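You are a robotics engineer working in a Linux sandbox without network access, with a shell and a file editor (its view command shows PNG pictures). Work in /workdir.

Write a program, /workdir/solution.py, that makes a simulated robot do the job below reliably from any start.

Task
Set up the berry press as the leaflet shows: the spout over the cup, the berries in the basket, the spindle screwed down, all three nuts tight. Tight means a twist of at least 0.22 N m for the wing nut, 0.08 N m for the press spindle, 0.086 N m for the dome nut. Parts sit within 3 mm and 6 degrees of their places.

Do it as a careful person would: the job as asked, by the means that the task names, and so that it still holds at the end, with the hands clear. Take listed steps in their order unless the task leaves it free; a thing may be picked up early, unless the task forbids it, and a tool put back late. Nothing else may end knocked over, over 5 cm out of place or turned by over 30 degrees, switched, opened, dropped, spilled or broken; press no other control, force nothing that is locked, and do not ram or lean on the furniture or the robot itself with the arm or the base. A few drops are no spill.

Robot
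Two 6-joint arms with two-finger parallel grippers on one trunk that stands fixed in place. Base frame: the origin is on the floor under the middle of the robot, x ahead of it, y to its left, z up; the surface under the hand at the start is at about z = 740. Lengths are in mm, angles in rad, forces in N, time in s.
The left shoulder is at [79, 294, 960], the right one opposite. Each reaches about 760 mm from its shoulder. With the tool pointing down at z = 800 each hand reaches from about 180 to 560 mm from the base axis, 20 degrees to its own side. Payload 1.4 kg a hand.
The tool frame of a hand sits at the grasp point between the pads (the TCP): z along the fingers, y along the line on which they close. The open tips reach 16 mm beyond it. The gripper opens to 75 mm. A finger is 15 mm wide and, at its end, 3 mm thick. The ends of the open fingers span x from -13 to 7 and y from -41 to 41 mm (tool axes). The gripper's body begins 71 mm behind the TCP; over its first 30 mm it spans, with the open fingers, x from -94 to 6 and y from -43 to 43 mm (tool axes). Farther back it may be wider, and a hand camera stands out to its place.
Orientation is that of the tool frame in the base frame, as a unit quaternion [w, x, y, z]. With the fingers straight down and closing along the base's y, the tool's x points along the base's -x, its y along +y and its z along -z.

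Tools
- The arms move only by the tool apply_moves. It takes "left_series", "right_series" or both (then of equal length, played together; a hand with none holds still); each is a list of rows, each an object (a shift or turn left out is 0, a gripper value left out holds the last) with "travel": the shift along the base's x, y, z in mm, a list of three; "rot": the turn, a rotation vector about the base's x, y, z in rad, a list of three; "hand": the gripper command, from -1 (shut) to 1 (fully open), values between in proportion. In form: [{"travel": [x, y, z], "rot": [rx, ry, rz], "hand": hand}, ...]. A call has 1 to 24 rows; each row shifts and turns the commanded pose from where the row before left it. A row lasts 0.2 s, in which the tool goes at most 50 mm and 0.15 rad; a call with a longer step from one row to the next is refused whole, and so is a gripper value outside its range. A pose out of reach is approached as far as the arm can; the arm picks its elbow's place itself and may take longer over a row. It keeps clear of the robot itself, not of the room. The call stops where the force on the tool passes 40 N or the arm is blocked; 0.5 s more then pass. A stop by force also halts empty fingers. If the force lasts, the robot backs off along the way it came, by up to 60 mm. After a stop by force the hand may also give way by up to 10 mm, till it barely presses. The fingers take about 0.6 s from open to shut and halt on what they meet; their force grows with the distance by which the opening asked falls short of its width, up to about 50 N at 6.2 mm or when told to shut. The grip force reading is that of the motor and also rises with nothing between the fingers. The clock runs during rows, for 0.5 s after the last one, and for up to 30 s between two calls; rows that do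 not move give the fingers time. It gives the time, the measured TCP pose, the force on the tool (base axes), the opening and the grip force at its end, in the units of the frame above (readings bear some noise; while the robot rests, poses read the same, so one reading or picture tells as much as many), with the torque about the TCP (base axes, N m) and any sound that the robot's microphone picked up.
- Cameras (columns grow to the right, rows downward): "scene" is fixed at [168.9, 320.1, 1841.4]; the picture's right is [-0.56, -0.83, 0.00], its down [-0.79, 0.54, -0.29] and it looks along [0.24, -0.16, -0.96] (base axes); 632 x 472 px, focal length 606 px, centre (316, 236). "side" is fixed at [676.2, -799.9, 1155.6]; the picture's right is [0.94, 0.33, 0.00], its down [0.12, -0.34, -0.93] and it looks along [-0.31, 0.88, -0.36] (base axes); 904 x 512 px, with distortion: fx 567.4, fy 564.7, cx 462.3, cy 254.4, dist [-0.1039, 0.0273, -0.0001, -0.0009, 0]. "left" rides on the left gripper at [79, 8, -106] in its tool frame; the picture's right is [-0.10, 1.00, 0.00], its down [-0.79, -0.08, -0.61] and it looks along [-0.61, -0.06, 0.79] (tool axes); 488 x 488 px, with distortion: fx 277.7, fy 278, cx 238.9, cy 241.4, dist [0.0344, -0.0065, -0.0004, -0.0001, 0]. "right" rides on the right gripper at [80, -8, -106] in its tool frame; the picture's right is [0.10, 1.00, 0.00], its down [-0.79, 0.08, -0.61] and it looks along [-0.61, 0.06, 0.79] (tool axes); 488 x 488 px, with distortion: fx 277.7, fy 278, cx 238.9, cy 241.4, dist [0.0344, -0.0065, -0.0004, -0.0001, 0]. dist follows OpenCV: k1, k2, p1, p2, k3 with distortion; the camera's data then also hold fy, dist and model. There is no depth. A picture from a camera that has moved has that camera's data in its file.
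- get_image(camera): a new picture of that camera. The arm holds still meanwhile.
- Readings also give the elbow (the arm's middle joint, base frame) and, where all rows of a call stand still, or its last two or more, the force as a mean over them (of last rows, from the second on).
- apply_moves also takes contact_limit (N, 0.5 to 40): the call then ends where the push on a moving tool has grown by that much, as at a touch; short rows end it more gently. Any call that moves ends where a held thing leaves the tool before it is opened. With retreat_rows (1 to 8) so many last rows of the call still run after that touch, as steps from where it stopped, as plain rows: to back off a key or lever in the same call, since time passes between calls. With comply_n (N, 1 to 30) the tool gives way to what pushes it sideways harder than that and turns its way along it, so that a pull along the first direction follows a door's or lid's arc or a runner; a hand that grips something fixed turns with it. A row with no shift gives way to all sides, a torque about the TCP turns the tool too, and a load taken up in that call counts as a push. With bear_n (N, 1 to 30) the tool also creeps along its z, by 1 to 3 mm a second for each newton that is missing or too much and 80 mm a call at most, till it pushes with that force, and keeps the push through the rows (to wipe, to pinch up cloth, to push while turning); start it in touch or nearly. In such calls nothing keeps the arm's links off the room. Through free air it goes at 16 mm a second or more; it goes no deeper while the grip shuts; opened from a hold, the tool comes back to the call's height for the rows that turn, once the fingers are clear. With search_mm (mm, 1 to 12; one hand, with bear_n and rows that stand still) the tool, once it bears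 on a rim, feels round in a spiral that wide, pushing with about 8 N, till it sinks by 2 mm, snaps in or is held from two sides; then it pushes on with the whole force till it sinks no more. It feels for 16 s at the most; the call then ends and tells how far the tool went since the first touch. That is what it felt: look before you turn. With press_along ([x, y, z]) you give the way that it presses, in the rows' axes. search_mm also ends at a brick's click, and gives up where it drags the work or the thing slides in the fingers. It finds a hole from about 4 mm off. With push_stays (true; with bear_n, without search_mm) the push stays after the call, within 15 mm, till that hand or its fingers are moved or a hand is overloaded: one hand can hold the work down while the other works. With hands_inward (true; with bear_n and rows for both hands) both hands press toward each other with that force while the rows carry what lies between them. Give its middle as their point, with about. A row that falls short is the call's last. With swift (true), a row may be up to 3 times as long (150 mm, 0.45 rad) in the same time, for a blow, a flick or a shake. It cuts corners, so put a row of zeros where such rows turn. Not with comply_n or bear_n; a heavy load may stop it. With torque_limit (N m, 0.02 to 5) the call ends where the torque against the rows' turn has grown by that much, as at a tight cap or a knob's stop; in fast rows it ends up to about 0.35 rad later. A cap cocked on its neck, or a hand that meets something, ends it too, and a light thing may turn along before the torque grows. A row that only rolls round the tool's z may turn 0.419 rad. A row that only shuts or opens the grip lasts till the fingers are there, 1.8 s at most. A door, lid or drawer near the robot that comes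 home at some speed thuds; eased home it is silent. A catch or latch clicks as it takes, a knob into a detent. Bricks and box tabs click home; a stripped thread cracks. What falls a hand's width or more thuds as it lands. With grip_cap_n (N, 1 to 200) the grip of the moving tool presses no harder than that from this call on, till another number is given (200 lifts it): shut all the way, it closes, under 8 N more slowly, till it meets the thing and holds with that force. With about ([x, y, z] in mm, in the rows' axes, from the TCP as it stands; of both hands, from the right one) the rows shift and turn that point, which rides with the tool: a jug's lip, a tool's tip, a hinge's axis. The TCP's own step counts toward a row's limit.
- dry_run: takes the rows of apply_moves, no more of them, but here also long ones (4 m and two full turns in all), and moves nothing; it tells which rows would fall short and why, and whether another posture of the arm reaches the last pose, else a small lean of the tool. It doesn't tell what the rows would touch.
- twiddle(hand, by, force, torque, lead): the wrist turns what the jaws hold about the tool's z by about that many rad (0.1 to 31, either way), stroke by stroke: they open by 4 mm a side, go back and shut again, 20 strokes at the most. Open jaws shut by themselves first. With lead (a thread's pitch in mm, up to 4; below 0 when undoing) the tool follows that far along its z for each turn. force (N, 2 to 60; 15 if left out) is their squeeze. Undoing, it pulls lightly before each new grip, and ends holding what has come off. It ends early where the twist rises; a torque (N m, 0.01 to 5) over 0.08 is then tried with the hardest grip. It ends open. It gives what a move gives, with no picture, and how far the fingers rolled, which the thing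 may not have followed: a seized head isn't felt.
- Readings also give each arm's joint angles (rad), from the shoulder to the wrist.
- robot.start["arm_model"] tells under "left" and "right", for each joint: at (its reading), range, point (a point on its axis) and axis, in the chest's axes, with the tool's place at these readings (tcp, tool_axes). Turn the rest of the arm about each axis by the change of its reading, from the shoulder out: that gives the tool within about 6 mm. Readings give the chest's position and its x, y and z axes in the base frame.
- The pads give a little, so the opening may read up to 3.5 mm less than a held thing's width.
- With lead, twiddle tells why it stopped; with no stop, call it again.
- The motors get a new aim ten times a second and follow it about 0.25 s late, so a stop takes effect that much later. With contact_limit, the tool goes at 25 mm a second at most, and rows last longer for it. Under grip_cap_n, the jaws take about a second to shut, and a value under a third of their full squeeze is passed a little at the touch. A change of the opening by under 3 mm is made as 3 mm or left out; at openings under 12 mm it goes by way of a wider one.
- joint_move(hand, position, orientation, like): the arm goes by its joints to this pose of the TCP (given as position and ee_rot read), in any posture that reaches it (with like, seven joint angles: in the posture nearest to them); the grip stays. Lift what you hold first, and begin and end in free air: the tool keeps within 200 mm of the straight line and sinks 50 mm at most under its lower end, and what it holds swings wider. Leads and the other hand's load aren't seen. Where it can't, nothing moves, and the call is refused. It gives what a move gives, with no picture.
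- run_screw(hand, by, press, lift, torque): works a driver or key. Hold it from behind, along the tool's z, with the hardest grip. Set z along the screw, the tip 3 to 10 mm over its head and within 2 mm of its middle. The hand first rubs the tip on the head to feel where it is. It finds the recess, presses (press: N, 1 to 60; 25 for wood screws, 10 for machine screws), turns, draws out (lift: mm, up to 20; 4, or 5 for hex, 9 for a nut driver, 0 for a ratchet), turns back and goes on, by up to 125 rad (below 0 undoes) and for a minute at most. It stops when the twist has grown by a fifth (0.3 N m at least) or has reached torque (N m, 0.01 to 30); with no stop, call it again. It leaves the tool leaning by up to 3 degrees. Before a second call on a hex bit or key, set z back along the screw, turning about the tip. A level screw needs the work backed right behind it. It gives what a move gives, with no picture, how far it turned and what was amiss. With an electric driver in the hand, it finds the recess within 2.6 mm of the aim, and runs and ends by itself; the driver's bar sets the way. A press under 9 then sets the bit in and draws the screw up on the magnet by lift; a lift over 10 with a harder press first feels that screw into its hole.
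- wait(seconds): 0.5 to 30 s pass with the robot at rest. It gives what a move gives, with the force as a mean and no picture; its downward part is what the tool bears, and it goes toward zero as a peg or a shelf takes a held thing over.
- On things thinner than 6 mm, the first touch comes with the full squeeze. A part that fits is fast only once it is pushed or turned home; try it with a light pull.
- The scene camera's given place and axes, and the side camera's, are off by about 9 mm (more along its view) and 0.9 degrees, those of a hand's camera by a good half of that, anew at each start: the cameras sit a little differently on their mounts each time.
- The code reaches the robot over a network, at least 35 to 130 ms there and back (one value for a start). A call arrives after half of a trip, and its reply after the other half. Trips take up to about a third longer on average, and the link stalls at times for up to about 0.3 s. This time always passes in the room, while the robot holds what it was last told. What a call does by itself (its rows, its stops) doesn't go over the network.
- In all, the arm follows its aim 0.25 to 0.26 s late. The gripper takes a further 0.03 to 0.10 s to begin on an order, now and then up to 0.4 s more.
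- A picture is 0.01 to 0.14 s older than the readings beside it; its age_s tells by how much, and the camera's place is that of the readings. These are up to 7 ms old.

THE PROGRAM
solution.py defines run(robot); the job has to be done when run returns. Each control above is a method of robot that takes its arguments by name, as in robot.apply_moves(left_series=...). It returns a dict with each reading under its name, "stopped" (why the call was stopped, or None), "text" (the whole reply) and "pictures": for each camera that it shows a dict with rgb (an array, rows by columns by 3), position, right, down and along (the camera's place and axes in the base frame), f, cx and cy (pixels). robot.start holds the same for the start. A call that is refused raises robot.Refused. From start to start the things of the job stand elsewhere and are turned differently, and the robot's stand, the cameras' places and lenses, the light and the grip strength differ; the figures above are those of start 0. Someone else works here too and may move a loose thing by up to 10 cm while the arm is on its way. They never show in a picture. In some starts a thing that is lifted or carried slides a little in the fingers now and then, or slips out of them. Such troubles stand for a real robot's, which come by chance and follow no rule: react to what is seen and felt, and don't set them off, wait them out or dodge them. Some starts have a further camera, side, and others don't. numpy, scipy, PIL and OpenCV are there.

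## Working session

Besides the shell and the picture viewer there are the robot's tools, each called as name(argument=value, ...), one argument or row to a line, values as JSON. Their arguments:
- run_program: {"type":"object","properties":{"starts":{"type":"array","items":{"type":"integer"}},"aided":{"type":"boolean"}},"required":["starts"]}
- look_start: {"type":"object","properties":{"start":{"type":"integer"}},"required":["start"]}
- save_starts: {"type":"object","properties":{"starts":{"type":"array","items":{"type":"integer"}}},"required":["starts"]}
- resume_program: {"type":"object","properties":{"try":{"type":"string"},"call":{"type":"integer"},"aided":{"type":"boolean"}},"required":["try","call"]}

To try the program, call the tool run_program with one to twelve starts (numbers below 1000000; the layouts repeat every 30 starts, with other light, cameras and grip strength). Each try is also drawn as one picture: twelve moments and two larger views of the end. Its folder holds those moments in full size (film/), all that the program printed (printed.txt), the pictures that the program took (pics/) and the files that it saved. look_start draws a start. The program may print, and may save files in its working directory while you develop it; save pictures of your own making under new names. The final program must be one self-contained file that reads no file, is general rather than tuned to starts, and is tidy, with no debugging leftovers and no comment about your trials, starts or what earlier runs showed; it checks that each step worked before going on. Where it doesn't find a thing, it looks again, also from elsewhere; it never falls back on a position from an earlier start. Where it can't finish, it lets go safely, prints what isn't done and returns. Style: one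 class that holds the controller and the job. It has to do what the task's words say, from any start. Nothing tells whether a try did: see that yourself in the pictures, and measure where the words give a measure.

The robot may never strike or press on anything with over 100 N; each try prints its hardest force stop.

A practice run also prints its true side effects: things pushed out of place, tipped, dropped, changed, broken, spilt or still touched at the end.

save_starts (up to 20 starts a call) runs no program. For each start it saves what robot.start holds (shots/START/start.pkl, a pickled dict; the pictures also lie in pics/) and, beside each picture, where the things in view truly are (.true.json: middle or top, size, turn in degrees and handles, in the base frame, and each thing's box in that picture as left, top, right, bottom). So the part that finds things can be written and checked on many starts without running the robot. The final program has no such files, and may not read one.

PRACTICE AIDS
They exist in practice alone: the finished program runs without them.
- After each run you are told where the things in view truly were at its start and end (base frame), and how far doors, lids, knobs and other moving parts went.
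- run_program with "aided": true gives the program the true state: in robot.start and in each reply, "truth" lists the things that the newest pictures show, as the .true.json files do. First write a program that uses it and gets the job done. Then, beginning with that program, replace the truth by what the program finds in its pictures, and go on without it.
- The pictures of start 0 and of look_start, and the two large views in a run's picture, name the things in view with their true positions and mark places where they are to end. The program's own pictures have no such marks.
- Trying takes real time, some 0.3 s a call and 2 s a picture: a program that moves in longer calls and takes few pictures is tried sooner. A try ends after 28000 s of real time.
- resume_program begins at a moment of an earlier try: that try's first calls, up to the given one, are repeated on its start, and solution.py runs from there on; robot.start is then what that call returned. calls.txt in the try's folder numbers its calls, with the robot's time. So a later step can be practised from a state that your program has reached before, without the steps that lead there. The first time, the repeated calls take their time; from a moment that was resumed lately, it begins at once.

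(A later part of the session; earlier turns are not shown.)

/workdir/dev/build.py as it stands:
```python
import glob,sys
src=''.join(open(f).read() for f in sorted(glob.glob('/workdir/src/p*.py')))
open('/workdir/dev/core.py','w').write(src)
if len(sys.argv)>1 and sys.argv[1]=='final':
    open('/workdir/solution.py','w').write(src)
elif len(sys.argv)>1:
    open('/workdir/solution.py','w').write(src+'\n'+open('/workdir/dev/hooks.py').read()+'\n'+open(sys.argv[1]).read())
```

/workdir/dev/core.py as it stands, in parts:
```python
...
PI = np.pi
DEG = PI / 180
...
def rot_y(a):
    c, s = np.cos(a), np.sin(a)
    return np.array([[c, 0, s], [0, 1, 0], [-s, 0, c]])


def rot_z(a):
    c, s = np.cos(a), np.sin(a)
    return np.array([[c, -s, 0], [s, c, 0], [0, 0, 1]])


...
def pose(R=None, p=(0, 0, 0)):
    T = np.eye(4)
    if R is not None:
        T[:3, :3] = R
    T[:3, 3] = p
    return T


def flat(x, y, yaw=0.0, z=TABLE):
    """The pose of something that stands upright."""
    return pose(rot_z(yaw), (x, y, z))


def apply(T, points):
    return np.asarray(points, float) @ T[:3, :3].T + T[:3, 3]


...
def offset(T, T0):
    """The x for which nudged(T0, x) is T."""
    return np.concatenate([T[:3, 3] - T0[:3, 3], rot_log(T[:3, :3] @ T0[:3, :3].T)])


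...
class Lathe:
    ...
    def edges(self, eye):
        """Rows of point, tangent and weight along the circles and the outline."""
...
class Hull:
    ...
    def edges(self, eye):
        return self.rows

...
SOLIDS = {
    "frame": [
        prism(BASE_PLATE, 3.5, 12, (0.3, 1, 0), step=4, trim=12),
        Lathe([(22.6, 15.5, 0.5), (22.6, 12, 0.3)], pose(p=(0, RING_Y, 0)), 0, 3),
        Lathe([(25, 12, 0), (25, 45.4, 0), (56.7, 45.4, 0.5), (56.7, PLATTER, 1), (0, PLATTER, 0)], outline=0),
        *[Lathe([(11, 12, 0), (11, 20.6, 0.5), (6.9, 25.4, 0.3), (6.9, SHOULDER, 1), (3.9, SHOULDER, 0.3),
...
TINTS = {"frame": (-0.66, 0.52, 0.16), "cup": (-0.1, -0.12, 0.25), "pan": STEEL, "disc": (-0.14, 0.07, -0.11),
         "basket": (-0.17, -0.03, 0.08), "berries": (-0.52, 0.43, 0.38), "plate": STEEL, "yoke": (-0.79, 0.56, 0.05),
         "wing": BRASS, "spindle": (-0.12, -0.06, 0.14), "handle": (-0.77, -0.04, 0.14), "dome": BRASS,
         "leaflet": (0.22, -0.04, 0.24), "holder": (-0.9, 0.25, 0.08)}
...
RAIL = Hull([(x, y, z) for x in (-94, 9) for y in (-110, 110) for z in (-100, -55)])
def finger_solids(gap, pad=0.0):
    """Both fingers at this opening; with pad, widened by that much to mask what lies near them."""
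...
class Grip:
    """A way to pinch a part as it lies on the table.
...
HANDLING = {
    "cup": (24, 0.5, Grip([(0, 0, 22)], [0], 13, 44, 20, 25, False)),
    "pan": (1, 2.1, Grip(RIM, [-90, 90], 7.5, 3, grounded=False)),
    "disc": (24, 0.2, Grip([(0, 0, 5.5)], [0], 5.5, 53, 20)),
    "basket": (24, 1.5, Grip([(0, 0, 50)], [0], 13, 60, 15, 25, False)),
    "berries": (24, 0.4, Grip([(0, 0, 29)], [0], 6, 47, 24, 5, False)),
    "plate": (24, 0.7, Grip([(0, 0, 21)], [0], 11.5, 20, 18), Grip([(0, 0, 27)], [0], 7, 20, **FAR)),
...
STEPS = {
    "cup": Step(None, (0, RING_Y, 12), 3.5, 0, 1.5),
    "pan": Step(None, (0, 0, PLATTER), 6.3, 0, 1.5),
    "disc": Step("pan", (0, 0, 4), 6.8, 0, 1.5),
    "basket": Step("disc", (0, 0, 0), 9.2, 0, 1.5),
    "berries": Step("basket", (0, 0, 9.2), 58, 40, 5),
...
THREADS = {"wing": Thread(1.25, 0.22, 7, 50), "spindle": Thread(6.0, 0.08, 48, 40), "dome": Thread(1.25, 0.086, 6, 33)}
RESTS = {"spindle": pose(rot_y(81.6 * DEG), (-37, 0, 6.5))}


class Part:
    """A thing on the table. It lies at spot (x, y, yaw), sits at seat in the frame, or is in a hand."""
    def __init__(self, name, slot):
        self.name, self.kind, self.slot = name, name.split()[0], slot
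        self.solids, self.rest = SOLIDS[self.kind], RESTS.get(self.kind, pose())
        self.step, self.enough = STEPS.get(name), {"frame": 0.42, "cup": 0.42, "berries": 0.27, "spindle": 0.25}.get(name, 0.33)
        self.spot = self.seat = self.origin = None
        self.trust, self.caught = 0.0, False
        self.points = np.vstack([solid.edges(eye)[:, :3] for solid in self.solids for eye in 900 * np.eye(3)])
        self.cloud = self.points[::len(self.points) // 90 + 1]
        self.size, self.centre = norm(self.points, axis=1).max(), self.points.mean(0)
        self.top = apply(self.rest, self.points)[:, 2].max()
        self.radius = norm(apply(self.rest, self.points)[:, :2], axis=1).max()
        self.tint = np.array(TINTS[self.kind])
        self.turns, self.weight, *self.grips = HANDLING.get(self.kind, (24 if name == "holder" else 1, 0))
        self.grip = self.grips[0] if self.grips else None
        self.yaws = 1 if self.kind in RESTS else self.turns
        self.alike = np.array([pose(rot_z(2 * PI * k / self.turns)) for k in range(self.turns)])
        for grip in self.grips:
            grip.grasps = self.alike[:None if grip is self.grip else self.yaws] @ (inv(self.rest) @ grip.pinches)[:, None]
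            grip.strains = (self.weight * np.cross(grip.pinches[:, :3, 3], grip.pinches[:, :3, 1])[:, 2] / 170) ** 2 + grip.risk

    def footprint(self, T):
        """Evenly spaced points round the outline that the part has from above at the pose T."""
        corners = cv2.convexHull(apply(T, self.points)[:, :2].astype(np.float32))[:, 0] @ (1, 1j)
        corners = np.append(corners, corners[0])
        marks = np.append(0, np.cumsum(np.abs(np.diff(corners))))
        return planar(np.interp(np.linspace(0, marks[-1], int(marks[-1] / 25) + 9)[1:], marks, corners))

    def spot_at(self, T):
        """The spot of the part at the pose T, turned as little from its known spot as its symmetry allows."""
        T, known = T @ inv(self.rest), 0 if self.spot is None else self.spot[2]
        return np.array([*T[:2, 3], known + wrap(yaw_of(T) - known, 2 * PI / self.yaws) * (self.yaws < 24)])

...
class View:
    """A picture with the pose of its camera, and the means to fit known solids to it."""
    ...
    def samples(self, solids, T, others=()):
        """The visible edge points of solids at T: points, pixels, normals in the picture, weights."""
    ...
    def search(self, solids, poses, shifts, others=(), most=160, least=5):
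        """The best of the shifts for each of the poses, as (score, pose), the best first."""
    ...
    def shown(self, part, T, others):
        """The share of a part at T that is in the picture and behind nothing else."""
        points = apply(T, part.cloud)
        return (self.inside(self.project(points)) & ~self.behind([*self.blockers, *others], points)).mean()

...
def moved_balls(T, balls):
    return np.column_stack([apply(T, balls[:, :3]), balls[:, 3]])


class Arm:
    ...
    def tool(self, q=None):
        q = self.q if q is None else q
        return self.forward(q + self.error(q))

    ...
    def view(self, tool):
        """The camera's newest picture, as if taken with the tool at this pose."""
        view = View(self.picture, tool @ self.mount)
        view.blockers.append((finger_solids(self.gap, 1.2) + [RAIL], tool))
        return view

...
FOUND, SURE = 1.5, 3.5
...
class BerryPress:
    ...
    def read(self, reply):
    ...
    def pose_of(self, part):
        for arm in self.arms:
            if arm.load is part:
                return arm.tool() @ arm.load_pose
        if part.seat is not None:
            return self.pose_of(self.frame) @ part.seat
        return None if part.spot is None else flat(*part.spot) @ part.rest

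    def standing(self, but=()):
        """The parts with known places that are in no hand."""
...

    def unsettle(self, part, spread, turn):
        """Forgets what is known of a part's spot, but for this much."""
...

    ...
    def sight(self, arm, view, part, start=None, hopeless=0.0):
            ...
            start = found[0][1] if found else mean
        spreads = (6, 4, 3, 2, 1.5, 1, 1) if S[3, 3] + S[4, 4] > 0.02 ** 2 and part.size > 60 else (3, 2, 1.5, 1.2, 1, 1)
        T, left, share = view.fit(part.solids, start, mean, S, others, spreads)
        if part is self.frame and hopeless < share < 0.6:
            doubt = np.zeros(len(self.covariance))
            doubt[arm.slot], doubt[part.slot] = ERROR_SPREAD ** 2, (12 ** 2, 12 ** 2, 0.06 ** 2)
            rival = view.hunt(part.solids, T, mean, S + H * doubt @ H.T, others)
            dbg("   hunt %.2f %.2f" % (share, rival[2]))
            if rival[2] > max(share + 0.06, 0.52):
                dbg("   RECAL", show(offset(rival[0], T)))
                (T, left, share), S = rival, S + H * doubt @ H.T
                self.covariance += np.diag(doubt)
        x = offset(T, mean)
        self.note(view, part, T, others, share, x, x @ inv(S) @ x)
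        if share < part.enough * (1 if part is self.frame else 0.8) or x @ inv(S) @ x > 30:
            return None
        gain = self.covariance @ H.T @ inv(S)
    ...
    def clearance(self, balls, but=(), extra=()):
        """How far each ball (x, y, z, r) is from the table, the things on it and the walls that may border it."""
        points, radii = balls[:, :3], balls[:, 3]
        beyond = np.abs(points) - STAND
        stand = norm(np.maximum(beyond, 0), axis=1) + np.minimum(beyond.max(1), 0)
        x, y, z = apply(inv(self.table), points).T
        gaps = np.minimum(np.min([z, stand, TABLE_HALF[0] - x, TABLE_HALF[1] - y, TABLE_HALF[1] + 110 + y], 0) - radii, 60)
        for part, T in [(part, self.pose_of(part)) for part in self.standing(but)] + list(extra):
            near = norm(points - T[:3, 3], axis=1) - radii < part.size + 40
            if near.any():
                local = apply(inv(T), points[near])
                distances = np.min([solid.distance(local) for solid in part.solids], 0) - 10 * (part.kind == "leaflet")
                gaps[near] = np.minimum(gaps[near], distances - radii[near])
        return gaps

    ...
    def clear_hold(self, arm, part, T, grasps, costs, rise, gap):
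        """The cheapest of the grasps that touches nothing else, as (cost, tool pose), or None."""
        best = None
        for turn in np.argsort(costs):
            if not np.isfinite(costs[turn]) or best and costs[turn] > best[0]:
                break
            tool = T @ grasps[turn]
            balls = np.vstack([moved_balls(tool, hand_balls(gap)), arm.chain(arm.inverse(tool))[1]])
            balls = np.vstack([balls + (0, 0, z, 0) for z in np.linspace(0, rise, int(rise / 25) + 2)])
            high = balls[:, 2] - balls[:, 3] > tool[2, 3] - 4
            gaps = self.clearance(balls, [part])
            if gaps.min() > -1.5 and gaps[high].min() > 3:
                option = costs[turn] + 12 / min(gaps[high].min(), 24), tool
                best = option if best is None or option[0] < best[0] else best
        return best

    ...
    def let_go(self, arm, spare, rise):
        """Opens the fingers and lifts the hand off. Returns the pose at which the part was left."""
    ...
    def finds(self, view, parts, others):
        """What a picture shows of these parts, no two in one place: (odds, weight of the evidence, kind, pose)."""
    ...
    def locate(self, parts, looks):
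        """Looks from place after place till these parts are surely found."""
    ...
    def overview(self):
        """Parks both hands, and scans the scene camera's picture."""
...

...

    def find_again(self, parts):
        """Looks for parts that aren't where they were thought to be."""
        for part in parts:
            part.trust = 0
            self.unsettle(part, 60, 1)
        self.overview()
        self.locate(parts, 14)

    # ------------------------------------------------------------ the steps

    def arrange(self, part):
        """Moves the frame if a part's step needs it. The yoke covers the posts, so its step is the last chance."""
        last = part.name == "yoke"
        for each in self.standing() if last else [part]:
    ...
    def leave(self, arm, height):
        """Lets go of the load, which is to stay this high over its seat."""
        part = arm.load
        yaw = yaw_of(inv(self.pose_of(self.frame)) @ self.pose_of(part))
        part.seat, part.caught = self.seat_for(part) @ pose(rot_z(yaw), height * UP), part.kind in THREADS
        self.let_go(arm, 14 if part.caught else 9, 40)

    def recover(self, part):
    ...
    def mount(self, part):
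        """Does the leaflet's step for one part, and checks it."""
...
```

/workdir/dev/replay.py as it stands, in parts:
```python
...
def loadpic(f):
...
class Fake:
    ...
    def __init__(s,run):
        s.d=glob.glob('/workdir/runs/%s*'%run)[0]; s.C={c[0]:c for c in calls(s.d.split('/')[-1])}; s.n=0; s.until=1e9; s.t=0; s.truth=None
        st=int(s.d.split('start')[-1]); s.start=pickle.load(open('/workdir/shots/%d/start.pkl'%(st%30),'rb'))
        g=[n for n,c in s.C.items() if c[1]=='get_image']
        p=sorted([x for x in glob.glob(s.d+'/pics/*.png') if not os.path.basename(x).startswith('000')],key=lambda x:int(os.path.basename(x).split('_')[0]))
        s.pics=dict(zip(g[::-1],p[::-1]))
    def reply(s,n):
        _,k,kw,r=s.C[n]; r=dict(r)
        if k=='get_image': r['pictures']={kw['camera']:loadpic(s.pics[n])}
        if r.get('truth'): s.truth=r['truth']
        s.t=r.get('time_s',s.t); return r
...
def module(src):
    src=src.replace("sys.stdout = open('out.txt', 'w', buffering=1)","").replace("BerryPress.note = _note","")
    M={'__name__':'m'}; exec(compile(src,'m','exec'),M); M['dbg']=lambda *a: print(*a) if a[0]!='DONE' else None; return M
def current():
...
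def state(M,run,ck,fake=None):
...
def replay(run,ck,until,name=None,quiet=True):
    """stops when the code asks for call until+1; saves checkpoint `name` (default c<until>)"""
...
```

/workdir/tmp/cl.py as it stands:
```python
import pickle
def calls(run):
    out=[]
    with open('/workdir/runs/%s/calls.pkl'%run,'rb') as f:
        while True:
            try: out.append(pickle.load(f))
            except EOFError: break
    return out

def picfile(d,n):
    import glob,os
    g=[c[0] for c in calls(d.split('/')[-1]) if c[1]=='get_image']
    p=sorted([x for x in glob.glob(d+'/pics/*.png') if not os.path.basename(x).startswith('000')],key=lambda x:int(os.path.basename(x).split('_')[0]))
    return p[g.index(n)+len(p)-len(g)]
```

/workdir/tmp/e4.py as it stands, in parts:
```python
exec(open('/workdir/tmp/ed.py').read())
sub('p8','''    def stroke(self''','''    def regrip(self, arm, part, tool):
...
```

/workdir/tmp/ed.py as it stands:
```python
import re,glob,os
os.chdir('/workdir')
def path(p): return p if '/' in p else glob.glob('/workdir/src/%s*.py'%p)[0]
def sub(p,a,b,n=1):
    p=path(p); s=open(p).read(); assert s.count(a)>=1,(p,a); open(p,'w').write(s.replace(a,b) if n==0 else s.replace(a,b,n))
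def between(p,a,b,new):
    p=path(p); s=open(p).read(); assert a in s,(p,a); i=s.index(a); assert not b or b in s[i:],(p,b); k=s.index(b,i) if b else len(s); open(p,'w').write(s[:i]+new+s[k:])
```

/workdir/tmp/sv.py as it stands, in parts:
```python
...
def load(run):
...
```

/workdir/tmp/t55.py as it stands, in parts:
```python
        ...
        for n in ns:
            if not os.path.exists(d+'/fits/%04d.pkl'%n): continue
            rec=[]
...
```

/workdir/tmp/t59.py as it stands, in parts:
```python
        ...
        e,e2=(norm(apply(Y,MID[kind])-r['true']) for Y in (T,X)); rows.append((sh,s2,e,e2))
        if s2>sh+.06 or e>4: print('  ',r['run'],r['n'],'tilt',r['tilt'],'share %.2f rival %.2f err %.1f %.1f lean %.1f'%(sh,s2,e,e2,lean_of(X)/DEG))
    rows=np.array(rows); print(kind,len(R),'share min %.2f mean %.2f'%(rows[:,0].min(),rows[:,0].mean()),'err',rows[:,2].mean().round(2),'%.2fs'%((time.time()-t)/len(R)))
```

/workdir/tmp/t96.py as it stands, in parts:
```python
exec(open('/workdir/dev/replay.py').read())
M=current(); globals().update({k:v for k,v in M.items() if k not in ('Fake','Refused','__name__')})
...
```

```bash
cd /workdir && cat > tmp/t97.py <<'E'
import glob,re
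for run in sorted(glob.glob('/workdir/runs/04[9]*')+glob.glob('/workdir/runs/05[02]*')):
    try: L=open(run+'/out.txt').read().split('\n')
    except: continue
    last='start'
    for i,l in enumerate(L):
        if l.startswith('CHECKPOINT'): last=l.split(' call')[0][11:]
        if 'RECAL' in l:
            nxt=[re.search(r'share (\S+)',x).group(1) for x in L[i+2:i+40] if ' frame share' in x][:3]
            err=[re.sub(r' +',' ',x[x.index('ERR'):]) for x in L[i:i+12] if 'ERR' in x][:1]
            print(run[-3:],last,L[i-1].strip(),re.sub(r' +',' ',l),L[i+1].split()[1],'next',nxt,err)
E
python3 tmp/t97.py | cut -c1-230; grep -c hunt runs/052*/out.txt
```

```text
102 start hunt 0.43 0.77  RECAL [ 0.33 -9.54 -16.96 0.79 4.45 -1.14] 0013 next ['0.75', '0.75', '0.73'] []
103 plate_done hunt 0.51 0.64  RECAL [ 5.81 -1.88 -5.38 -0.78 -0.34 -0.21] 0243 next ['0.73', '0.73', '0.72'] ['ERR [-4.29 0.44 3.08] tilt 0']
103 wing 2_done hunt 0.34 0.72  RECAL [-4.32 2.92 5.82 0.56 1.65 0.46] 0477 next ['0.72', '0.71', '0.61'] ['ERR [-1.48 -1.02 1.67] tilt 2']
104 start hunt 0.53 0.69  RECAL [ 1.17 5.49 -1.93 -0.48 0.3 0.31] 0023 next ['0.67', '0.66', '0.66'] []
107 start hunt 0.46 0.68  RECAL [ 1.56 1.27 -0.94 0.91 0.84 1.52] 0021 next ['0.72', '0.72', '0.76'] []
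107 plate_done hunt 0.40 0.64  RECAL [ -8.58 -17.41 -0.14 0.6 0.51 -8.2 ] 0227 next ['0.64', '0.64', '0.67'] ['ERR [-5.04 -0.51 0.2 ] tilt 1']
108 plate_done hunt 0.42 0.66  RECAL [-7.69 6.95 6.55 -0.63 -2.51 0.08] 0186 next ['0.68', '0.58', '0.54'] ['ERR [22.17 -4.79 -2.94] tilt 1']
108 plate_done hunt 0.52 0.68  RECAL [-3.39 -0.56 2.12 0.29 -0.63 0.87] 0187 next ['0.58', '0.54', '0.38'] ['ERR [22.17 -4.79 -2.94] tilt 1']
108 plate_done hunt 0.47 0.58  RECAL [ 7.51 7.29 -3.09 0.42 -0.86 0.71] 0189 next ['0.54', '0.38', '0.54'] ['ERR [24.67 -2.41 -3.52] tilt 2']
108 plate_done hunt 0.44 0.54  RECAL [-13.04 -19.05 -16.59 -3.42 1.55 -0.67] 0202 next ['0.55', '0.26', '0.15'] ['ERR [31.25 9.53 17.5 ] tilt 1']
108 plate_done hunt 0.21 0.55  RECAL [-7.53 -9.08 -8.86 1.48 1.78 -2.14] 0205 next ['0.26', '0.15', '0.22'] ['ERR [35.71 21.41 23.24] tilt 3']
108 plate_done hunt 0.27 0.55  RECAL [-7.8 -8.72 -7.54 -1.84 0.38 0.9 ] 0228 next ['0.45', '0.25'] ['ERR [44.36 12.02 31.17] tilt 4']
109 start hunt 0.41 0.70  RECAL [-1.48 -1.11 1.38 -0.23 2.29 1.79] 0021 next ['0.72', '0.70', '0.70'] []
110 start hunt 0.59 0.68  RECAL [ 0.09 0.53 -0.62 -0.12 0.14 0.11] 0023 next ['0.70', '0.75', '0.78'] []
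110 survey hunt 0.59 0.73  RECAL [-1.55 -0.73 -0.74 0.2 1.15 -0.29] 0047 next ['0.63', '0.65', '0.65'] ['ERR [ 2.38 -1.1 -1.21] tilt 0']
110 plate_done hunt 0.51 0.63  RECAL [-11.26 15.63 -2.07 1.88 0.49 3.56] 0247 next ['0.53', '0.00', '0.43'] ['ERR [ 6.12 -8.73 11.94] tilt 0']
110 plate_done hunt 0.45 0.53  RECAL [-5.76 4.45 -8.66 1.37 3.31 3.14] 0248 next ['0.00', '0.43', '0.53'] ['ERR [ 6.12 -8.73 11.94] tilt 0']
110 plate_done hunt 0.44 0.53  RECAL [ 11.92 -19.88 12.57 -1.64 -2.61 -4.68] 0258 next ['0.60', '0.66', '0.42'] ['ERR [ 1.19 2.89 -2.06] tilt 1']
110 plate_done hunt 0.43 0.55  RECAL [ 0.56 -1.71 -3.21 -0.54 1.28 -0.87] 0284 next ['0.77', '0.78', '0.77'] ['ERR [-1.05 2.28 0.17] tilt 0']
111 survey hunt 0.57 0.77  RECAL [-0.16 -1.96 -1.47 -0.14 -0.21 -0.01] 0043 next ['0.77', '0.75', '0.79'] ['ERR [ 0.71 -1.32 0.72] tilt 1']
112 pan_done hunt 0.59 0.74  RECAL [ 1.59 -2.49 2.17 -0.08 0.08 0.06] 0130 next ['0.72', '0.69', '0.73'] []
113 wing 1_done hunt 0.35 0.70  RECAL [0.11 2.28 3.29 0.62 0.18 0.28] 0327 next ['0.69', '0.74', '0.73'] ['ERR [-0.15 2.16 -0.09] tilt 1']
114 survey hunt 0.55 0.68  RECAL [ 0.77 1.05 0.11 -0.06 0.65 -0.18] 0047 next ['0.68', '0.66', '0.66'] ['ERR [ 0.94 -0.4 1.44] tilt 0']
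114 cup_done hunt 0.28 0.70  RECAL [ 0.43 -14.79 5.34 -0.66 0.16 -0.09] 0084 next ['0.70', '0.73', '0.76'] ['ERR [ 0.48 -0.26 -1.07] tilt 1']
114 pan_done hunt 0.43 0.63  RECAL [-1.69 1.37 -0.3 -0.11 -0.1 -0.75] 0108 next ['0.62', '0.64', '0.65'] ['ERR [-5.19 0.45 3.38] tilt 0']
114 berries_done hunt 0.60 0.79  RECAL [-1.64 -2.69 1.65 0.39 -0.16 -1.9 ] 0207 next ['0.65', '0.67', '0.67'] []
114 berries_done hunt 0.52 0.65  RECAL [ 0.15 0.85 -0.47 -0.3 -0.03 1.47] 0218 next ['0.67', '0.67', '0.69'] ['ERR [-3.77 3.66 6.48] tilt 1']
114 berries_done hunt 0.55 0.71  RECAL [-1.53 0.58 -2.85 0.21 0.55 -0.01] 0229 next ['0.70', '0.70', '0.66'] ['ERR [ 0.45 -0.26 -0.03] tilt 0']
115 survey hunt 0.10 0.69  RECAL [-13.16 5.07 -17.88 0.39 4.18 -0.13] 0070 next [] ['ERR [ 0.56 -0.59 1.65] tilt 0']
119 berries_done hunt 0.42 0.57  RECAL [ 0.05 0.73 3.78 0.36 -0.03 -0.03] 0225 next ['0.66', '0.69', '0.68'] ['ERR [0.8 1.23 0.57] tilt 1']
120 start hunt 0.49 0.66  RECAL [ 0.4 -0.44 0.09 -1.54 -2.04 -0.15] 0013 next ['0.69', '0.71', '0.73'] []
120 survey hunt 0.58 0.66  RECAL [-0.09 0.42 -0.5 -0.55 0.27 0.23] 0048 next ['0.65', '0.61', '0.71'] ['ERR [ 0.08 -1.29 1.57] tilt 1']
120 yoke_done hunt 0.53 0.70  RECAL [-1.75 -5.02 1.28 -0.25 0.52 0.18] 0209 next ['0.69', '0.68', '0.66'] ['ERR [-0.15 1.87 0.22] tilt 2']
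121 start hunt 0.46 0.61  RECAL [ 0.44 0.1 0.75 -0.02 -2.18 -0.06] 0013 next ['0.58', '0.64', '0.69'] []
122 start hunt 0.54 0.65  RECAL [ 1.58 3.22 -2.77 0.3 0.07 0.3 ] 0021 next ['0.71', '0.58', '0.67'] []
124 survey hunt 0.56 0.65  RECAL [-0.14 -0.63 -1.63 -0.34 0.73 -0.17] 0039 next ['0.66', '0.73', '0.71'] ['ERR [ 2.5 0.8 -2.98] tilt 3']
124 wing 2_done hunt 0.33 0.73  RECAL [-10.24 7.09 3.86 1.34 0.11 1.12] 0444 next ['0.78', '0.69', '0.80'] ['ERR [ 1.94 -2.44 0.7 ] tilt 5']
125 survey hunt 0.55 0.62  RECAL [ 0.02 -0.39 0.05 -0.54 0.45 -0.11] 0055 next ['0.70', '0.70', '0.68'] ['ERR [0.61 0.36 0.66] tilt 0']
125 plate_done hunt 0.56 0.66  RECAL [-1.85 0.8 3.24 0.36 0.52 -0.17] 0245 next ['0.65', '0.76', '0.76'] ['ERR [0.61 0.55 0.1 ] tilt 1']
126 plate_done hunt 0.40 0.61  RECAL [ -5.65 -13.61 0.34 0.35 0.32 -5.85] 0277 next ['0.60', '0.62', '0.69'] ['ERR [ 1.18 -0.6 1.15] tilt 3']
128 plate_done hunt 0.51 0.57  RECAL [ 0.64 -0.08 3.96 0.17 -0.25 -0.17] 0182 next ['0.59', '0.59', '0.63'] ['ERR [0.2 0.24 0.58] tilt 1']
128 plate_done hunt 0.55 0.63  RECAL [ 0.55 1.15 -0.75 0.24 -0.01 -0.19] 0193 next ['0.55', '0.70', '0.70'] ['ERR [0.1 0.15 0.87] tilt 1']
130 start hunt 0.51 0.58  RECAL [ 1.71 0.53 0.62 -0.65 1.32 -0.11] 0021 next ['0.57', '0.62', '0.65'] []
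130 start hunt 0.55 0.65  RECAL [ 3.24 1.07 3.55 -0.41 -0.65 -0.09] 0032 next [] []
130 plate_done hunt 0.57 0.64  RECAL [-0.14 13.05 -9.62 -0.46 0.7 0.22] 0411 next ['0.55', '0.57', '0.57'] ['ERR [ -2.84 -14.11 10.27] tilt 1']
130 plate_done hunt 0.34 0.58  RECAL [ 1.19 -4.68 7.23 1.51 -0.89 0.28] 0498 next ['0.58', '0.60', '0.61'] ['ERR [-0.61 2.05 5.17] tilt 2']
130 wing 2_done hunt 0.46 0.54  RECAL [-1.02 0.41 1.88 -0.13 0.39 0.16] 0838 next ['0.52', '0.57', '0.60'] ['ERR [0.46 0.89 0.55] tilt 2']
131 yoke_done hunt 0.35 0.63  RECAL [-0.25 4.14 1.91 0.67 0.88 1.14] 0296 next ['0.62', '0.64', '0.70'] ['ERR [-1.66 0.43 0.92] tilt 1']
132 survey hunt 0.59 0.74  RECAL [-0.68 0.17 -0.38 0.2 1.3 -0.35] 0051 next ['0.66', '0.75', '0.77'] ['ERR [0.75 0.15 0.48] tilt 1']
134 survey hunt 0.59 0.65  RECAL [-0.18 0.08 -0.32 0.17 0.82 0.31] 0045 next ['0.64', '0.65', '0.61'] ['ERR [0.32 1.09 0.32] tilt 1']
runs/052_start126/out.txt:2
runs/052_start127/out.txt:0
runs/052_start128/out.txt:6
runs/052_start129/out.txt:0
runs/052_start130/out.txt:64
runs/052_start131/out.txt:11
runs/052_start132/out.txt:1
runs/052_start133/out.txt:28
runs/052_start134/out.txt:22
runs/052_start144/out.txt:2
runs/052_start145/out.txt:8
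runs/052_start155/out.txt:0
```

```bash
cd /workdir && cat > tmp/e15a.py <<'E'
exec(open('/workdir/tmp/ed.py').read())
# fallen basket
sub('p2','''    "berries": (24, 0.4,''','''    "fallen basket": (24, 1.5, Grip([(10, 0, 30)], [0, 180], 12, 60, 15, 25, False, tilts=(-45, -38, -15, 0, 15, 30, 40, 46, 52))),
    "berries": (24, 0.4,''')
sub('p2','''RESTS = {"spindle": pose(rot_y(81.6 * DEG), (-37, 0, 6.5))}
''','''
# The poses of parts that lie on their sides, and how many turns on the table then leave them alike.
RESTS = {"spindle": (pose(rot_y(81.6 * DEG), (-37, 0, 6.5)), 1), "fallen basket": (pose(rot_y(PI / 2), (-33.5, 0, 30)), 2)}
''')
between('p2','''        self.solids, self.rest = SOLIDS''','''    def footprint''','''        self.solids, self.tint = SOLIDS[self.kind], np.array(TINTS[self.kind])
        self.step, self.enough = STEPS.get(name), {"frame": 0.42, "cup": 0.42, "berries": 0.27, "spindle": 0.25}.get(name, 0.33)
        self.spot = self.seat = self.origin = None
        self.trust, self.caught = 0.0, False
        self.points = np.vstack([solid.edges(eye)[:, :3] for solid in self.solids for eye in 900 * np.eye(3)])
        self.cloud = self.points[::len(self.points) // 90 + 1]
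        self.size, self.centre = norm(self.points, axis=1).max(), self.points.mean(0)
        self.lie(self.kind)

    def lie(self, posture):
        """Sets how the part lies on the table, and the grips that go with that."""
        self.posture = posture
        self.turns, self.weight, *self.grips = HANDLING.get(posture, (24 if posture == "holder" else 1, 0))
        self.grip = self.grips[0] if self.grips else None
        self.rest, self.yaws = RESTS.get(posture, (pose(), self.turns))
        self.top = apply(self.rest, self.points)[:, 2].max()
        self.radius = norm(apply(self.rest, self.points)[:, :2], axis=1).max()
        self.alike = np.array([pose(rot_z(2 * PI * k / self.turns)) for k in range(self.turns)])
        for grip in self.grips:
            grip.grasps = self.alike[:None if grip is self.grip else self.yaws] @ (inv(self.rest) @ grip.pinches)[:, None]
            grip.strains = (self.weight * np.cross(grip.pinches[:, :3, 3], grip.pinches[:, :3, 1])[:, 2] / 170) ** 2 + grip.risk

''')
between('pa','''    def find_again(self, parts):''','','''    def find_again(self, parts):
        """Looks for parts that aren't where they were thought to be. A basket that isn't found may lie another way."""
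        basket = self.parts["basket"]
        last = copy(basket.spot)
        for part in parts:
            part.trust = 0
            self.unsettle(part, 60, 1)
        self.overview()
        self.locate(parts, 14)
        if basket in parts and basket.trust < FOUND and last is not None:
            basket.lie("fallen basket" if basket.posture == "basket" else "basket")
            basket.spot = np.append(last[:2], PI)
''')
sub('pb','''        self.let_go(arm, 14 if part.caught else 9, 40)
''','''        part.lie(part.kind)
        self.let_go(arm, 14 if part.caught else 9, 40)
''')
# false recalibration
sub('p5','if rival[2] > max(share + 0.06, 0.52):','if rival[2] > max(share + 0.06 + 0.006 * norm(offset(rival[0], T)[:3]), 0.52):')
# stand margin
sub('p6','stand = norm(np.maximum(beyond, 0), axis=1) + np.minimum(beyond.max(1), 0)','stand = norm(np.maximum(beyond, 0), axis=1) + np.minimum(beyond.max(1), 0) - 12')
# blocked sight
sub('p6','''                option = costs[turn] + 12 / min(gaps[high].min(), 24), tool
''','''                sight = np.linspace((0, 0, 0, 8), (*arm.mount[:3, 3], 8), 12)[3:]
                blind = self.clearance(moved_balls(tool, sight), [part]).min() < 0
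                option = costs[turn] + 12 / min(gaps[high].min(), 24) + 2.5 * blind, tool
''')
E
python3 tmp/e15a.py && python3 dev/build.py && cat > tmp/t98.py <<'E'
exec(open('/workdir/dev/replay.py').read())
M=current(); globals().update({k:v for k,v in M.items() if k not in ('Fake','Refused','__name__')})
j=state(M,'052_start155','disc_done'); r=j.robot; b=j.parts['basket']; M['dbg']=lambda *a: None
for posture in ('basket','fallen basket'):
  b.lie(posture); tot=0
  for n in [n for n in sorted(r.pics) if n>150][:45]:
    cam=r.C[n][2]['camera']; rep=r.reply(n)
    m=n
    while r.C[m][1]=='get_image': m-=1
    j.read(r.reply(m))
    if cam=='scene': v=View(rep['pictures'][cam])
    else:
        a=j.left if cam=='left' else j.right; a.picture=rep['pictures'][cam]; v=a.view(a.tool())
    b.spot=np.array([456,377,PI]); b.trust=0
    others=[(p.solids,j.pose_of(p)) for p in j.standing([b])]
    Tt=flat(410,373,49*DEG)@pose(rot_y(PI/2),(-33.5,0,30))
    f=j.finds(v,[b],others)
    print(posture,n,cam,'d %.0f shown %.2f'%(norm(v.T[:3,3]-Tt[:3,3]),v.shown(b,Tt,others)),[(round(float(o),1),round(float(w),1),b.spot_at(T)*(1,1,1/DEG)) for o,w,k,T in f])
E
timeout 560 python3 tmp/t98.py
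```

```text
basket 156 scene d 1122 shown 1.00 [(1.1, 0.1, array([784.99, 568.23, 180.  ])), (-1.1, 0.2, array([ 214.92, -244.03,  180.  ]))]
basket 158 left d 319 shown 1.00 []
basket 161 left d 291 shown 1.00 []
basket 163 left d 249 shown 1.00 []
basket 165 left d 290 shown 0.00 []
basket 167 left d 383 shown 0.00 []
basket 169 left d 232 shown 0.00 []
basket 171 left d 449 shown 1.00 []
basket 174 left d 455 shown 0.94 []
basket 176 left d 307 shown 0.47 []
basket 179 right d 808 shown 1.00 [(0.1, 0.4, array([434.83, 382.42, 180.  ]))]
basket 182 left d 258 shown 1.00 []
basket 184 left d 449 shown 1.00 []
basket 188 right d 711 shown 1.00 [(-0.9, 0.3, array([426.97, 383.54, 180.  ]))]
basket 190 right d 472 shown 1.00 []
basket 198 scene d 1122 shown 1.00 [(-1.1, 0.2, array([ 214.7 , -243.85,  180.  ])), (-1.3, 0.0, array([782.22, 626.12, 180.  ]))]
basket 200 left d 335 shown 1.00 []
basket 202 left d 265 shown 1.00 []
basket 204 left d 316 shown 1.00 []
basket 207 left d 261 shown 1.00 []
basket 209 left d 350 shown 1.00 []
basket 211 left d 453 shown 1.00 []
basket 214 right d 710 shown 1.00 [(-1.0, 0.2, array([426.82, 384.75, 180.  ]))]
basket 216 right d 836 shown 0.84 [(-1.0, 0.2, array([450.52, 404.81, 180.  ]))]
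basket 220 left d 448 shown 1.00 []
basket 223 right d 636 shown 0.75 []
basket 225 right d 350 shown 0.88 []
basket 227 right d 835 shown 0.00 []
basket 231 left d 446 shown 1.00 []
basket 234 right d 521 shown 1.00 []
basket 242 scene d 1122 shown 1.00 [(0.9, 0.1, array([784.92, 568.24, 180.  ])), (-1.1, 0.2, array([ 214.99, -244.05,  180.  ]))]
basket 244 left d 339 shown 1.00 []
basket 246 left d 264 shown 1.00 []
basket 248 left d 348 shown 1.00 [(-1.3, 0.6, array([427.95, 357.31, 180.  ]))]
basket 251 left d 260 shown 1.00 []
basket 253 left d 257 shown 1.00 []
basket 256 right d 808 shown 1.00 [(0.3, 0.5, array([432.84, 377.16, 180.  ])), (-1.0, 0.1, array([505.22,  63.29, 180.  ]))]
basket 259 left d 442 shown 0.98 []
basket 263 right d 570 shown 0.00 []
basket 265 right d 350 shown 0.87 []
basket 269 left d 489 shown 1.00 []
basket 273 right d 728 shown 0.00 []
basket 275 right d 711 shown 1.00 [(-1.1, 0.2, array([426.23, 384.84, 180.  ]))]
basket 279 left d 278 shown 1.00 []
basket 282 right d 849 shown 0.00 []
fallen basket 156 scene d 1122 shown 1.00 [(4.7, 0.1, array([810.77, 627.57, 260.91])), (2.7, 1.5, array([413.13, 372.25, 227.54])), (2.0, 1.1, array([343.57, 646.  , 156.47])), (0.1, 0.5, array([ 190.81, -560.71,  180.14]))]
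fallen basket 158 left d 319 shown 1.00 [(2.2, 4.3, array([411.35, 371.35, 228.27])), (1.2, 0.3, array([427.48, 692.98, 179.01]))]
fallen basket 161 left d 291 shown 1.00 [(4.1, 5.1, array([412.43, 373.07, 228.7 ])), (-0.2, 0.3, array([531.9 , 691.47, 178.95]))]
fallen basket 163 left d 249 shown 1.00 [(1.7, 3.8, array([414.71, 371.86, 228.34]))]
fallen basket 165 left d 290 shown 0.00 []
fallen basket 167 left d 383 shown 0.00 [(-1.2, 0.1, array([802.69, 574.  , 267.01]))]
fallen basket 169 left d 232 shown 0.00 [(2.6, 1.2, array([444.15, 608.41, 180.24]))]
fallen basket 171 left d 449 shown 1.00 [(3.7, 3.3, array([410.16, 374.  , 228.01])), (-0.8, 0.1, array([799.03, 583.04, 269.79]))]
fallen basket 174 left d 455 shown 0.94 [(3.2, 3.0, array([407.33, 373.74, 228.29])), (-0.5, 0.4, array([726.68, 633.66, 109.12]))]
fallen basket 176 left d 307 shown 0.47 [(3.4, 1.3, array([411.89, 372.64, 228.55])), (-0.5, 0.6, array([752.32, 646.94, 102.24]))]
fallen basket 179 right d 808 shown 1.00 [(3.3, 1.1, array([410.67, 367.46, 228.09])), (3.2, 0.5, array([495.72, 363.64, 158.32]))]
fallen basket 182 left d 258 shown 1.00 [(2.3, 4.4, array([412.92, 371.09, 228.15]))]
fallen basket 184 left d 449 shown 1.00 [(2.3, 2.9, array([414.65, 369.22, 227.84]))]
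fallen basket 188 right d 711 shown 1.00 [(2.5, 1.2, array([431.91, 393.5 , 228.87]))]
fallen basket 190 right d 472 shown 1.00 [(2.5, 2.6, array([426.51, 376.54, 228.5 ]))]
fallen basket 198 scene d 1122 shown 1.00 [(2.8, 1.5, array([413.28, 372.11, 227.72])), (-0.5, 0.0, array([ 133.72, -460.09,  188.53])), (-1.4, 0.2, array([342.66, 656.78, 157.24]))]
fallen basket 200 left d 335 shown 1.00 [(2.8, 4.9, array([411.93, 371.97, 228.44])), (0.5, 0.2, array([394.44, 694.15, 178.95]))]
fallen basket 202 left d 265 shown 1.00 [(2.2, 4.3, array([414.25, 372.32, 228.39]))]
fallen basket 204 left d 316 shown 1.00 [(3.7, 5.1, array([412.19, 373.86, 228.6 ]))]
fallen basket 207 left d 261 shown 1.00 [(3.2, 5.1, array([412.47, 372.72, 228.21])), (-1.1, 0.5, array([434.85, 457.73, 268.8 ]))]
fallen basket 209 left d 350 shown 1.00 [(3.0, 5.1, array([416.9 , 371.65, 227.73]))]
fallen basket 211 left d 453 shown 1.00 [(2.1, 2.6, array([415.46, 371.3 , 228.42])), (-0.6, 0.1, array([548.28, 683.4 , 179.31]))]
fallen basket 214 right d 710 shown 1.00 [(2.8, 1.2, array([433.5 , 393.11, 228.89])), (-0.6, 0.3, array([469.16, 500.79, 150.21]))]
fallen basket 216 right d 836 shown 0.84 [(3.6, 0.9, array([410.59, 362.71, 227.32])), (1.9, 0.7, array([502.13, 364.31, 157.1 ])), (0.6, 0.1, array([ 387.53, -563.82,  179.24])), (-1.2, 0.1, array([467.8 , 445.99, 150.19]))]
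fallen basket 220 left d 448 shown 1.00 [(3.8, 3.4, array([409.59, 371.96, 227.69]))]
fallen basket 223 right d 636 shown 0.75 [(3.3, 1.0, array([413.28, 377.59, 225.76])), (-1.1, 0.1, array([418.48, 495.46, 177.81]))]
fallen basket 225 right d 350 shown 0.88 [(2.6, 3.4, array([415.69, 374.89, 227.53]))]
fallen basket 227 right d 835 shown 0.00 []
fallen basket 231 left d 446 shown 1.00 [(3.5, 3.4, array([408.95, 374.01, 228.76])), (-0.3, 0.4, array([719.69, 631.7 , 109.11]))]
fallen basket 234 right d 521 shown 1.00 [(2.5, 2.2, array([424.48, 381.42, 228.57]))]
fallen basket 242 scene d 1122 shown 1.00 [(4.1, 0.1, array([810.83, 627.72, 261.18])), (2.7, 1.5, array([413.24, 372.22, 227.7 ]))]
fallen basket 244 left d 339 shown 1.00 [(2.7, 4.8, array([412.04, 371.98, 227.84]))]
fallen basket 246 left d 264 shown 1.00 [(2.4, 4.4, array([414.68, 371.56, 228.26]))]
fallen basket 248 left d 348 shown 1.00 [(3.5, 5.1, array([413.87, 373.12, 228.84])), (-1.1, 0.0, array([ 708.44, -378.02,  242.85])), (-1.1, 0.2, array([771.47, 646.64, 110.77]))]
fallen basket 251 left d 260 shown 1.00 [(3.0, 5.1, array([412.45, 372.56, 228.29])), (-1.3, 0.4, array([436.15, 456.03, 268.92]))]
fallen basket 253 left d 257 shown 1.00 [(2.1, 4.2, array([412.88, 369.98, 228.  ]))]
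fallen basket 256 right d 808 shown 1.00 [(2.8, 0.5, array([498.54, 369.99, 158.08])), (2.6, 1.0, array([405.29, 355.94, 227.8 ]))]
fallen basket 259 left d 442 shown 0.98 [(2.6, 3.1, array([414.09, 369.99, 228.19]))]
fallen basket 263 right d 570 shown 0.00 []
fallen basket 265 right d 350 shown 0.87 [(2.6, 3.9, array([414.1 , 375.95, 228.38])), (0.2, 0.6, array([460.85, 517.49, 173.23]))]
fallen basket 269 left d 489 shown 1.00 [(4.0, 2.9, array([407.58, 374.99, 228.98])), (-0.6, 0.3, array([732.86, 642.22, 106.44]))]
fallen basket 273 right d 728 shown 0.00 [(0.6, 2.7, array([ 269.82, -367.91,  179.33]))]
fallen basket 275 right d 711 shown 1.00 [(2.3, 1.1, array([432.57, 393.12, 228.11])), (-0.6, 0.3, array([466.47, 496.51, 150.15]))]
fallen basket 279 left d 278 shown 1.00 [(3.6, 5.1, array([412.8 , 371.79, 227.97])), (0.3, 2.4, array([488.79, 510.33, 268.31])), (-0.1, 0.3, array([515.7 , 691.22, 178.82]))]
fallen basket 282 right d 849 shown 0.00 []
```

```bash
cd /workdir && cat > tmp/t99.py <<'E'
exec(open('/workdir/dev/replay.py').read())
import re
M=current(); globals().update({k:v for k,v in M.items() if k not in ('Fake','Refused','__name__')})
P={n:Part(n,slice(0,3)) for n in ['frame','holder','leaflet',*STEPS]}
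for d in sorted(glob.glob('/workdir/runs/05[02]*')):
    L=open(d+'/out.txt').read().split('\n'); r=None
    for i,l in enumerate(L):
        if 'SLID' not in l: continue
        s=[x for x in L[max(0,i-5):i] if x.startswith('   see') and 'frame' not in x][-2:]
        n=int(s[-1].split()[1]); r=r or Fake(d.split('/')[-1]); F=[]
        with open(d+'/fits/%04d.pkl'%n,'rb') as f:
            while True:
                try: F.append(pickle.load(f))
                except EOFError: break
        a,b=F[-2:]; part=P[a['part']]; v=View(loadpic(r.pics[n]),a['cam'])
        _,tool,gap,_=[t for t in a['tools'] if t[3]][0]; v.blockers.append((finger_solids(gap,1.2)+[RAIL],tool))
        others=[(P[k].solids,T) for k,T in a['others'].items() if T is not None and k!=part.name]
        w=[v.samples(part.solids,x['T'],o)[3].sum() for x in (a,b) for o in (others,())]
        e=[norm(eval(re.sub(r'(\S)\s+',r'\1,',x[x.index('ERR')+4:x.index('tilt')].strip()).replace('[,','['))) if 'ERR' in x else -1 for x in s]
        print(d[-3:],n,part.name,'share %.2f %.2f'%(a['share'],b['share']),'w %.0f/%.0f %.0f/%.0f'%tuple(w),'found %.0f %.0f'%(w[0]*a['share'],w[2]*b['share']),'err %.1f %.1f'%tuple(e),'BAD'*int(e[1]>e[0]+1))
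E
timeout 560 python3 tmp/t99.py
```

```text
114 109 disc share 0.44 0.70 w 117/117 117/117 found 52 81 err 6.2 5.3 
114 219 plate share 0.33 0.68 w 135/135 124/124 found 45 84 err 8.3 1.3 
114 331 yoke share 0.52 0.79 w 234/234 249/249 found 121 198 err 9.7 3.8 
114 755 handle share 0.30 0.65 w 175/175 196/196 found 52 127 err 6.4 1.4 
114 797 dome share 0.51 0.70 w 59/59 60/60 found 30 43 err 6.6 0.7 
116 45 cup share 0.51 0.77 w 75/88 78/89 found 39 60 err 5.3 2.1 
116 67 cup share 0.55 0.76 w 71/96 74/98 found 39 56 err 1.5 2.9 BAD
116 159 pan share 0.39 0.57 w 180/255 164/255 found 71 94 err 0.8 2.0 BAD
118 426 spindle share 0.51 0.76 w 152/152 151/151 found 78 115 err 5.6 1.5 
119 514 spindle share 0.21 0.43 w 169/169 161/161 found 35 69 err 2.5 15.7 BAD
119 528 spindle share 0.25 0.57 w 150/150 150/150 found 37 86 err 2.1 1.3 
121 115 basket share 0.38 0.58 w 204/235 212/245 found 77 123 err 9.0 1.0 
123 69 pan share 0.50 0.68 w 108/229 103/228 found 54 70 err 2.2 4.0 BAD
123 381 spindle share 0.33 0.48 w 168/168 168/168 found 56 80 err 3.4 3.5 
124 445 spindle share 0.31 0.45 w 144/144 151/151 found 45 68 err 3.2 4.3 BAD
124 452 spindle share 0.44 0.64 w 149/149 150/150 found 66 96 err 3.6 4.9 BAD
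125 69 pan share 0.39 0.56 w 119/231 116/228 found 46 65 err 1.9 2.3 
126 49 cup share 0.56 0.81 w 21/98 34/95 found 12 28 err 3.5 14.6 BAD
126 76 cup share 0.38 0.64 w 35/94 39/65 found 14 25 err 15.0 14.2 
126 117 cup share 0.18 0.58 w 62/62 64/64 found 11 38 err 19.7 8.8 
127 427 spindle share 0.49 0.72 w 154/154 150/150 found 75 108 err 3.8 2.2 
128 61 pan share 0.47 0.65 w 118/238 118/237 found 56 77 err 1.6 1.1 
128 446 spindle share 0.51 0.70 w 103/103 56/56 found 53 39 err 1.6 10.4 BAD
128 490 spindle share 0.51 0.70 w 55/55 56/56 found 28 39 err 8.1 11.5 BAD
130 151 cup share 0.55 0.82 w 87/94 107/114 found 47 88 err 6.9 1.9 
130 291 disc share 0.28 0.67 w 124/124 118/118 found 34 79 err 7.9 3.4 
130 357 berries share 0.33 0.61 w 86/86 92/92 found 28 56 err 8.5 1.7 
131 62 pan share 0.35 0.54 w 184/184 183/183 found 65 99 err 4.3 5.2 
131 610 dome share 0.39 0.78 w 64/64 59/59 found 25 46 err 5.2 6.8 BAD
132 539 spindle share 0.45 0.70 w 152/152 149/149 found 69 105 err 4.8 2.4 
133 142 plate share 0.30 0.53 w 142/142 114/114 found 43 60 err 10.2 2.1 
133 245 yoke share 0.51 0.69 w 173/207 186/220 found 88 129 err 5.3 4.7 
134 118 basket share 0.30 0.71 w 149/217 159/225 found 44 113 err 9.4 1.1 
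134 503 spindle share 0.37 0.60 w 152/152 149/149 found 57 90 err 2.9 0.7 
145 283 plate share 0.40 0.63 w 112/141 48/125 found 45 30 err 5.4 3.3 
145 539 spindle share 0.28 0.44 w 165/165 157/157 found 45 69 err 3.8 8.9 BAD
145 551 spindle share 0.50 0.79 w 152/152 148/148 found 76 117 err 2.6 1.0 
155 63 pan share 0.45 0.65 w 115/231 108/230 found 52 70 err 1.4 1.5 
```

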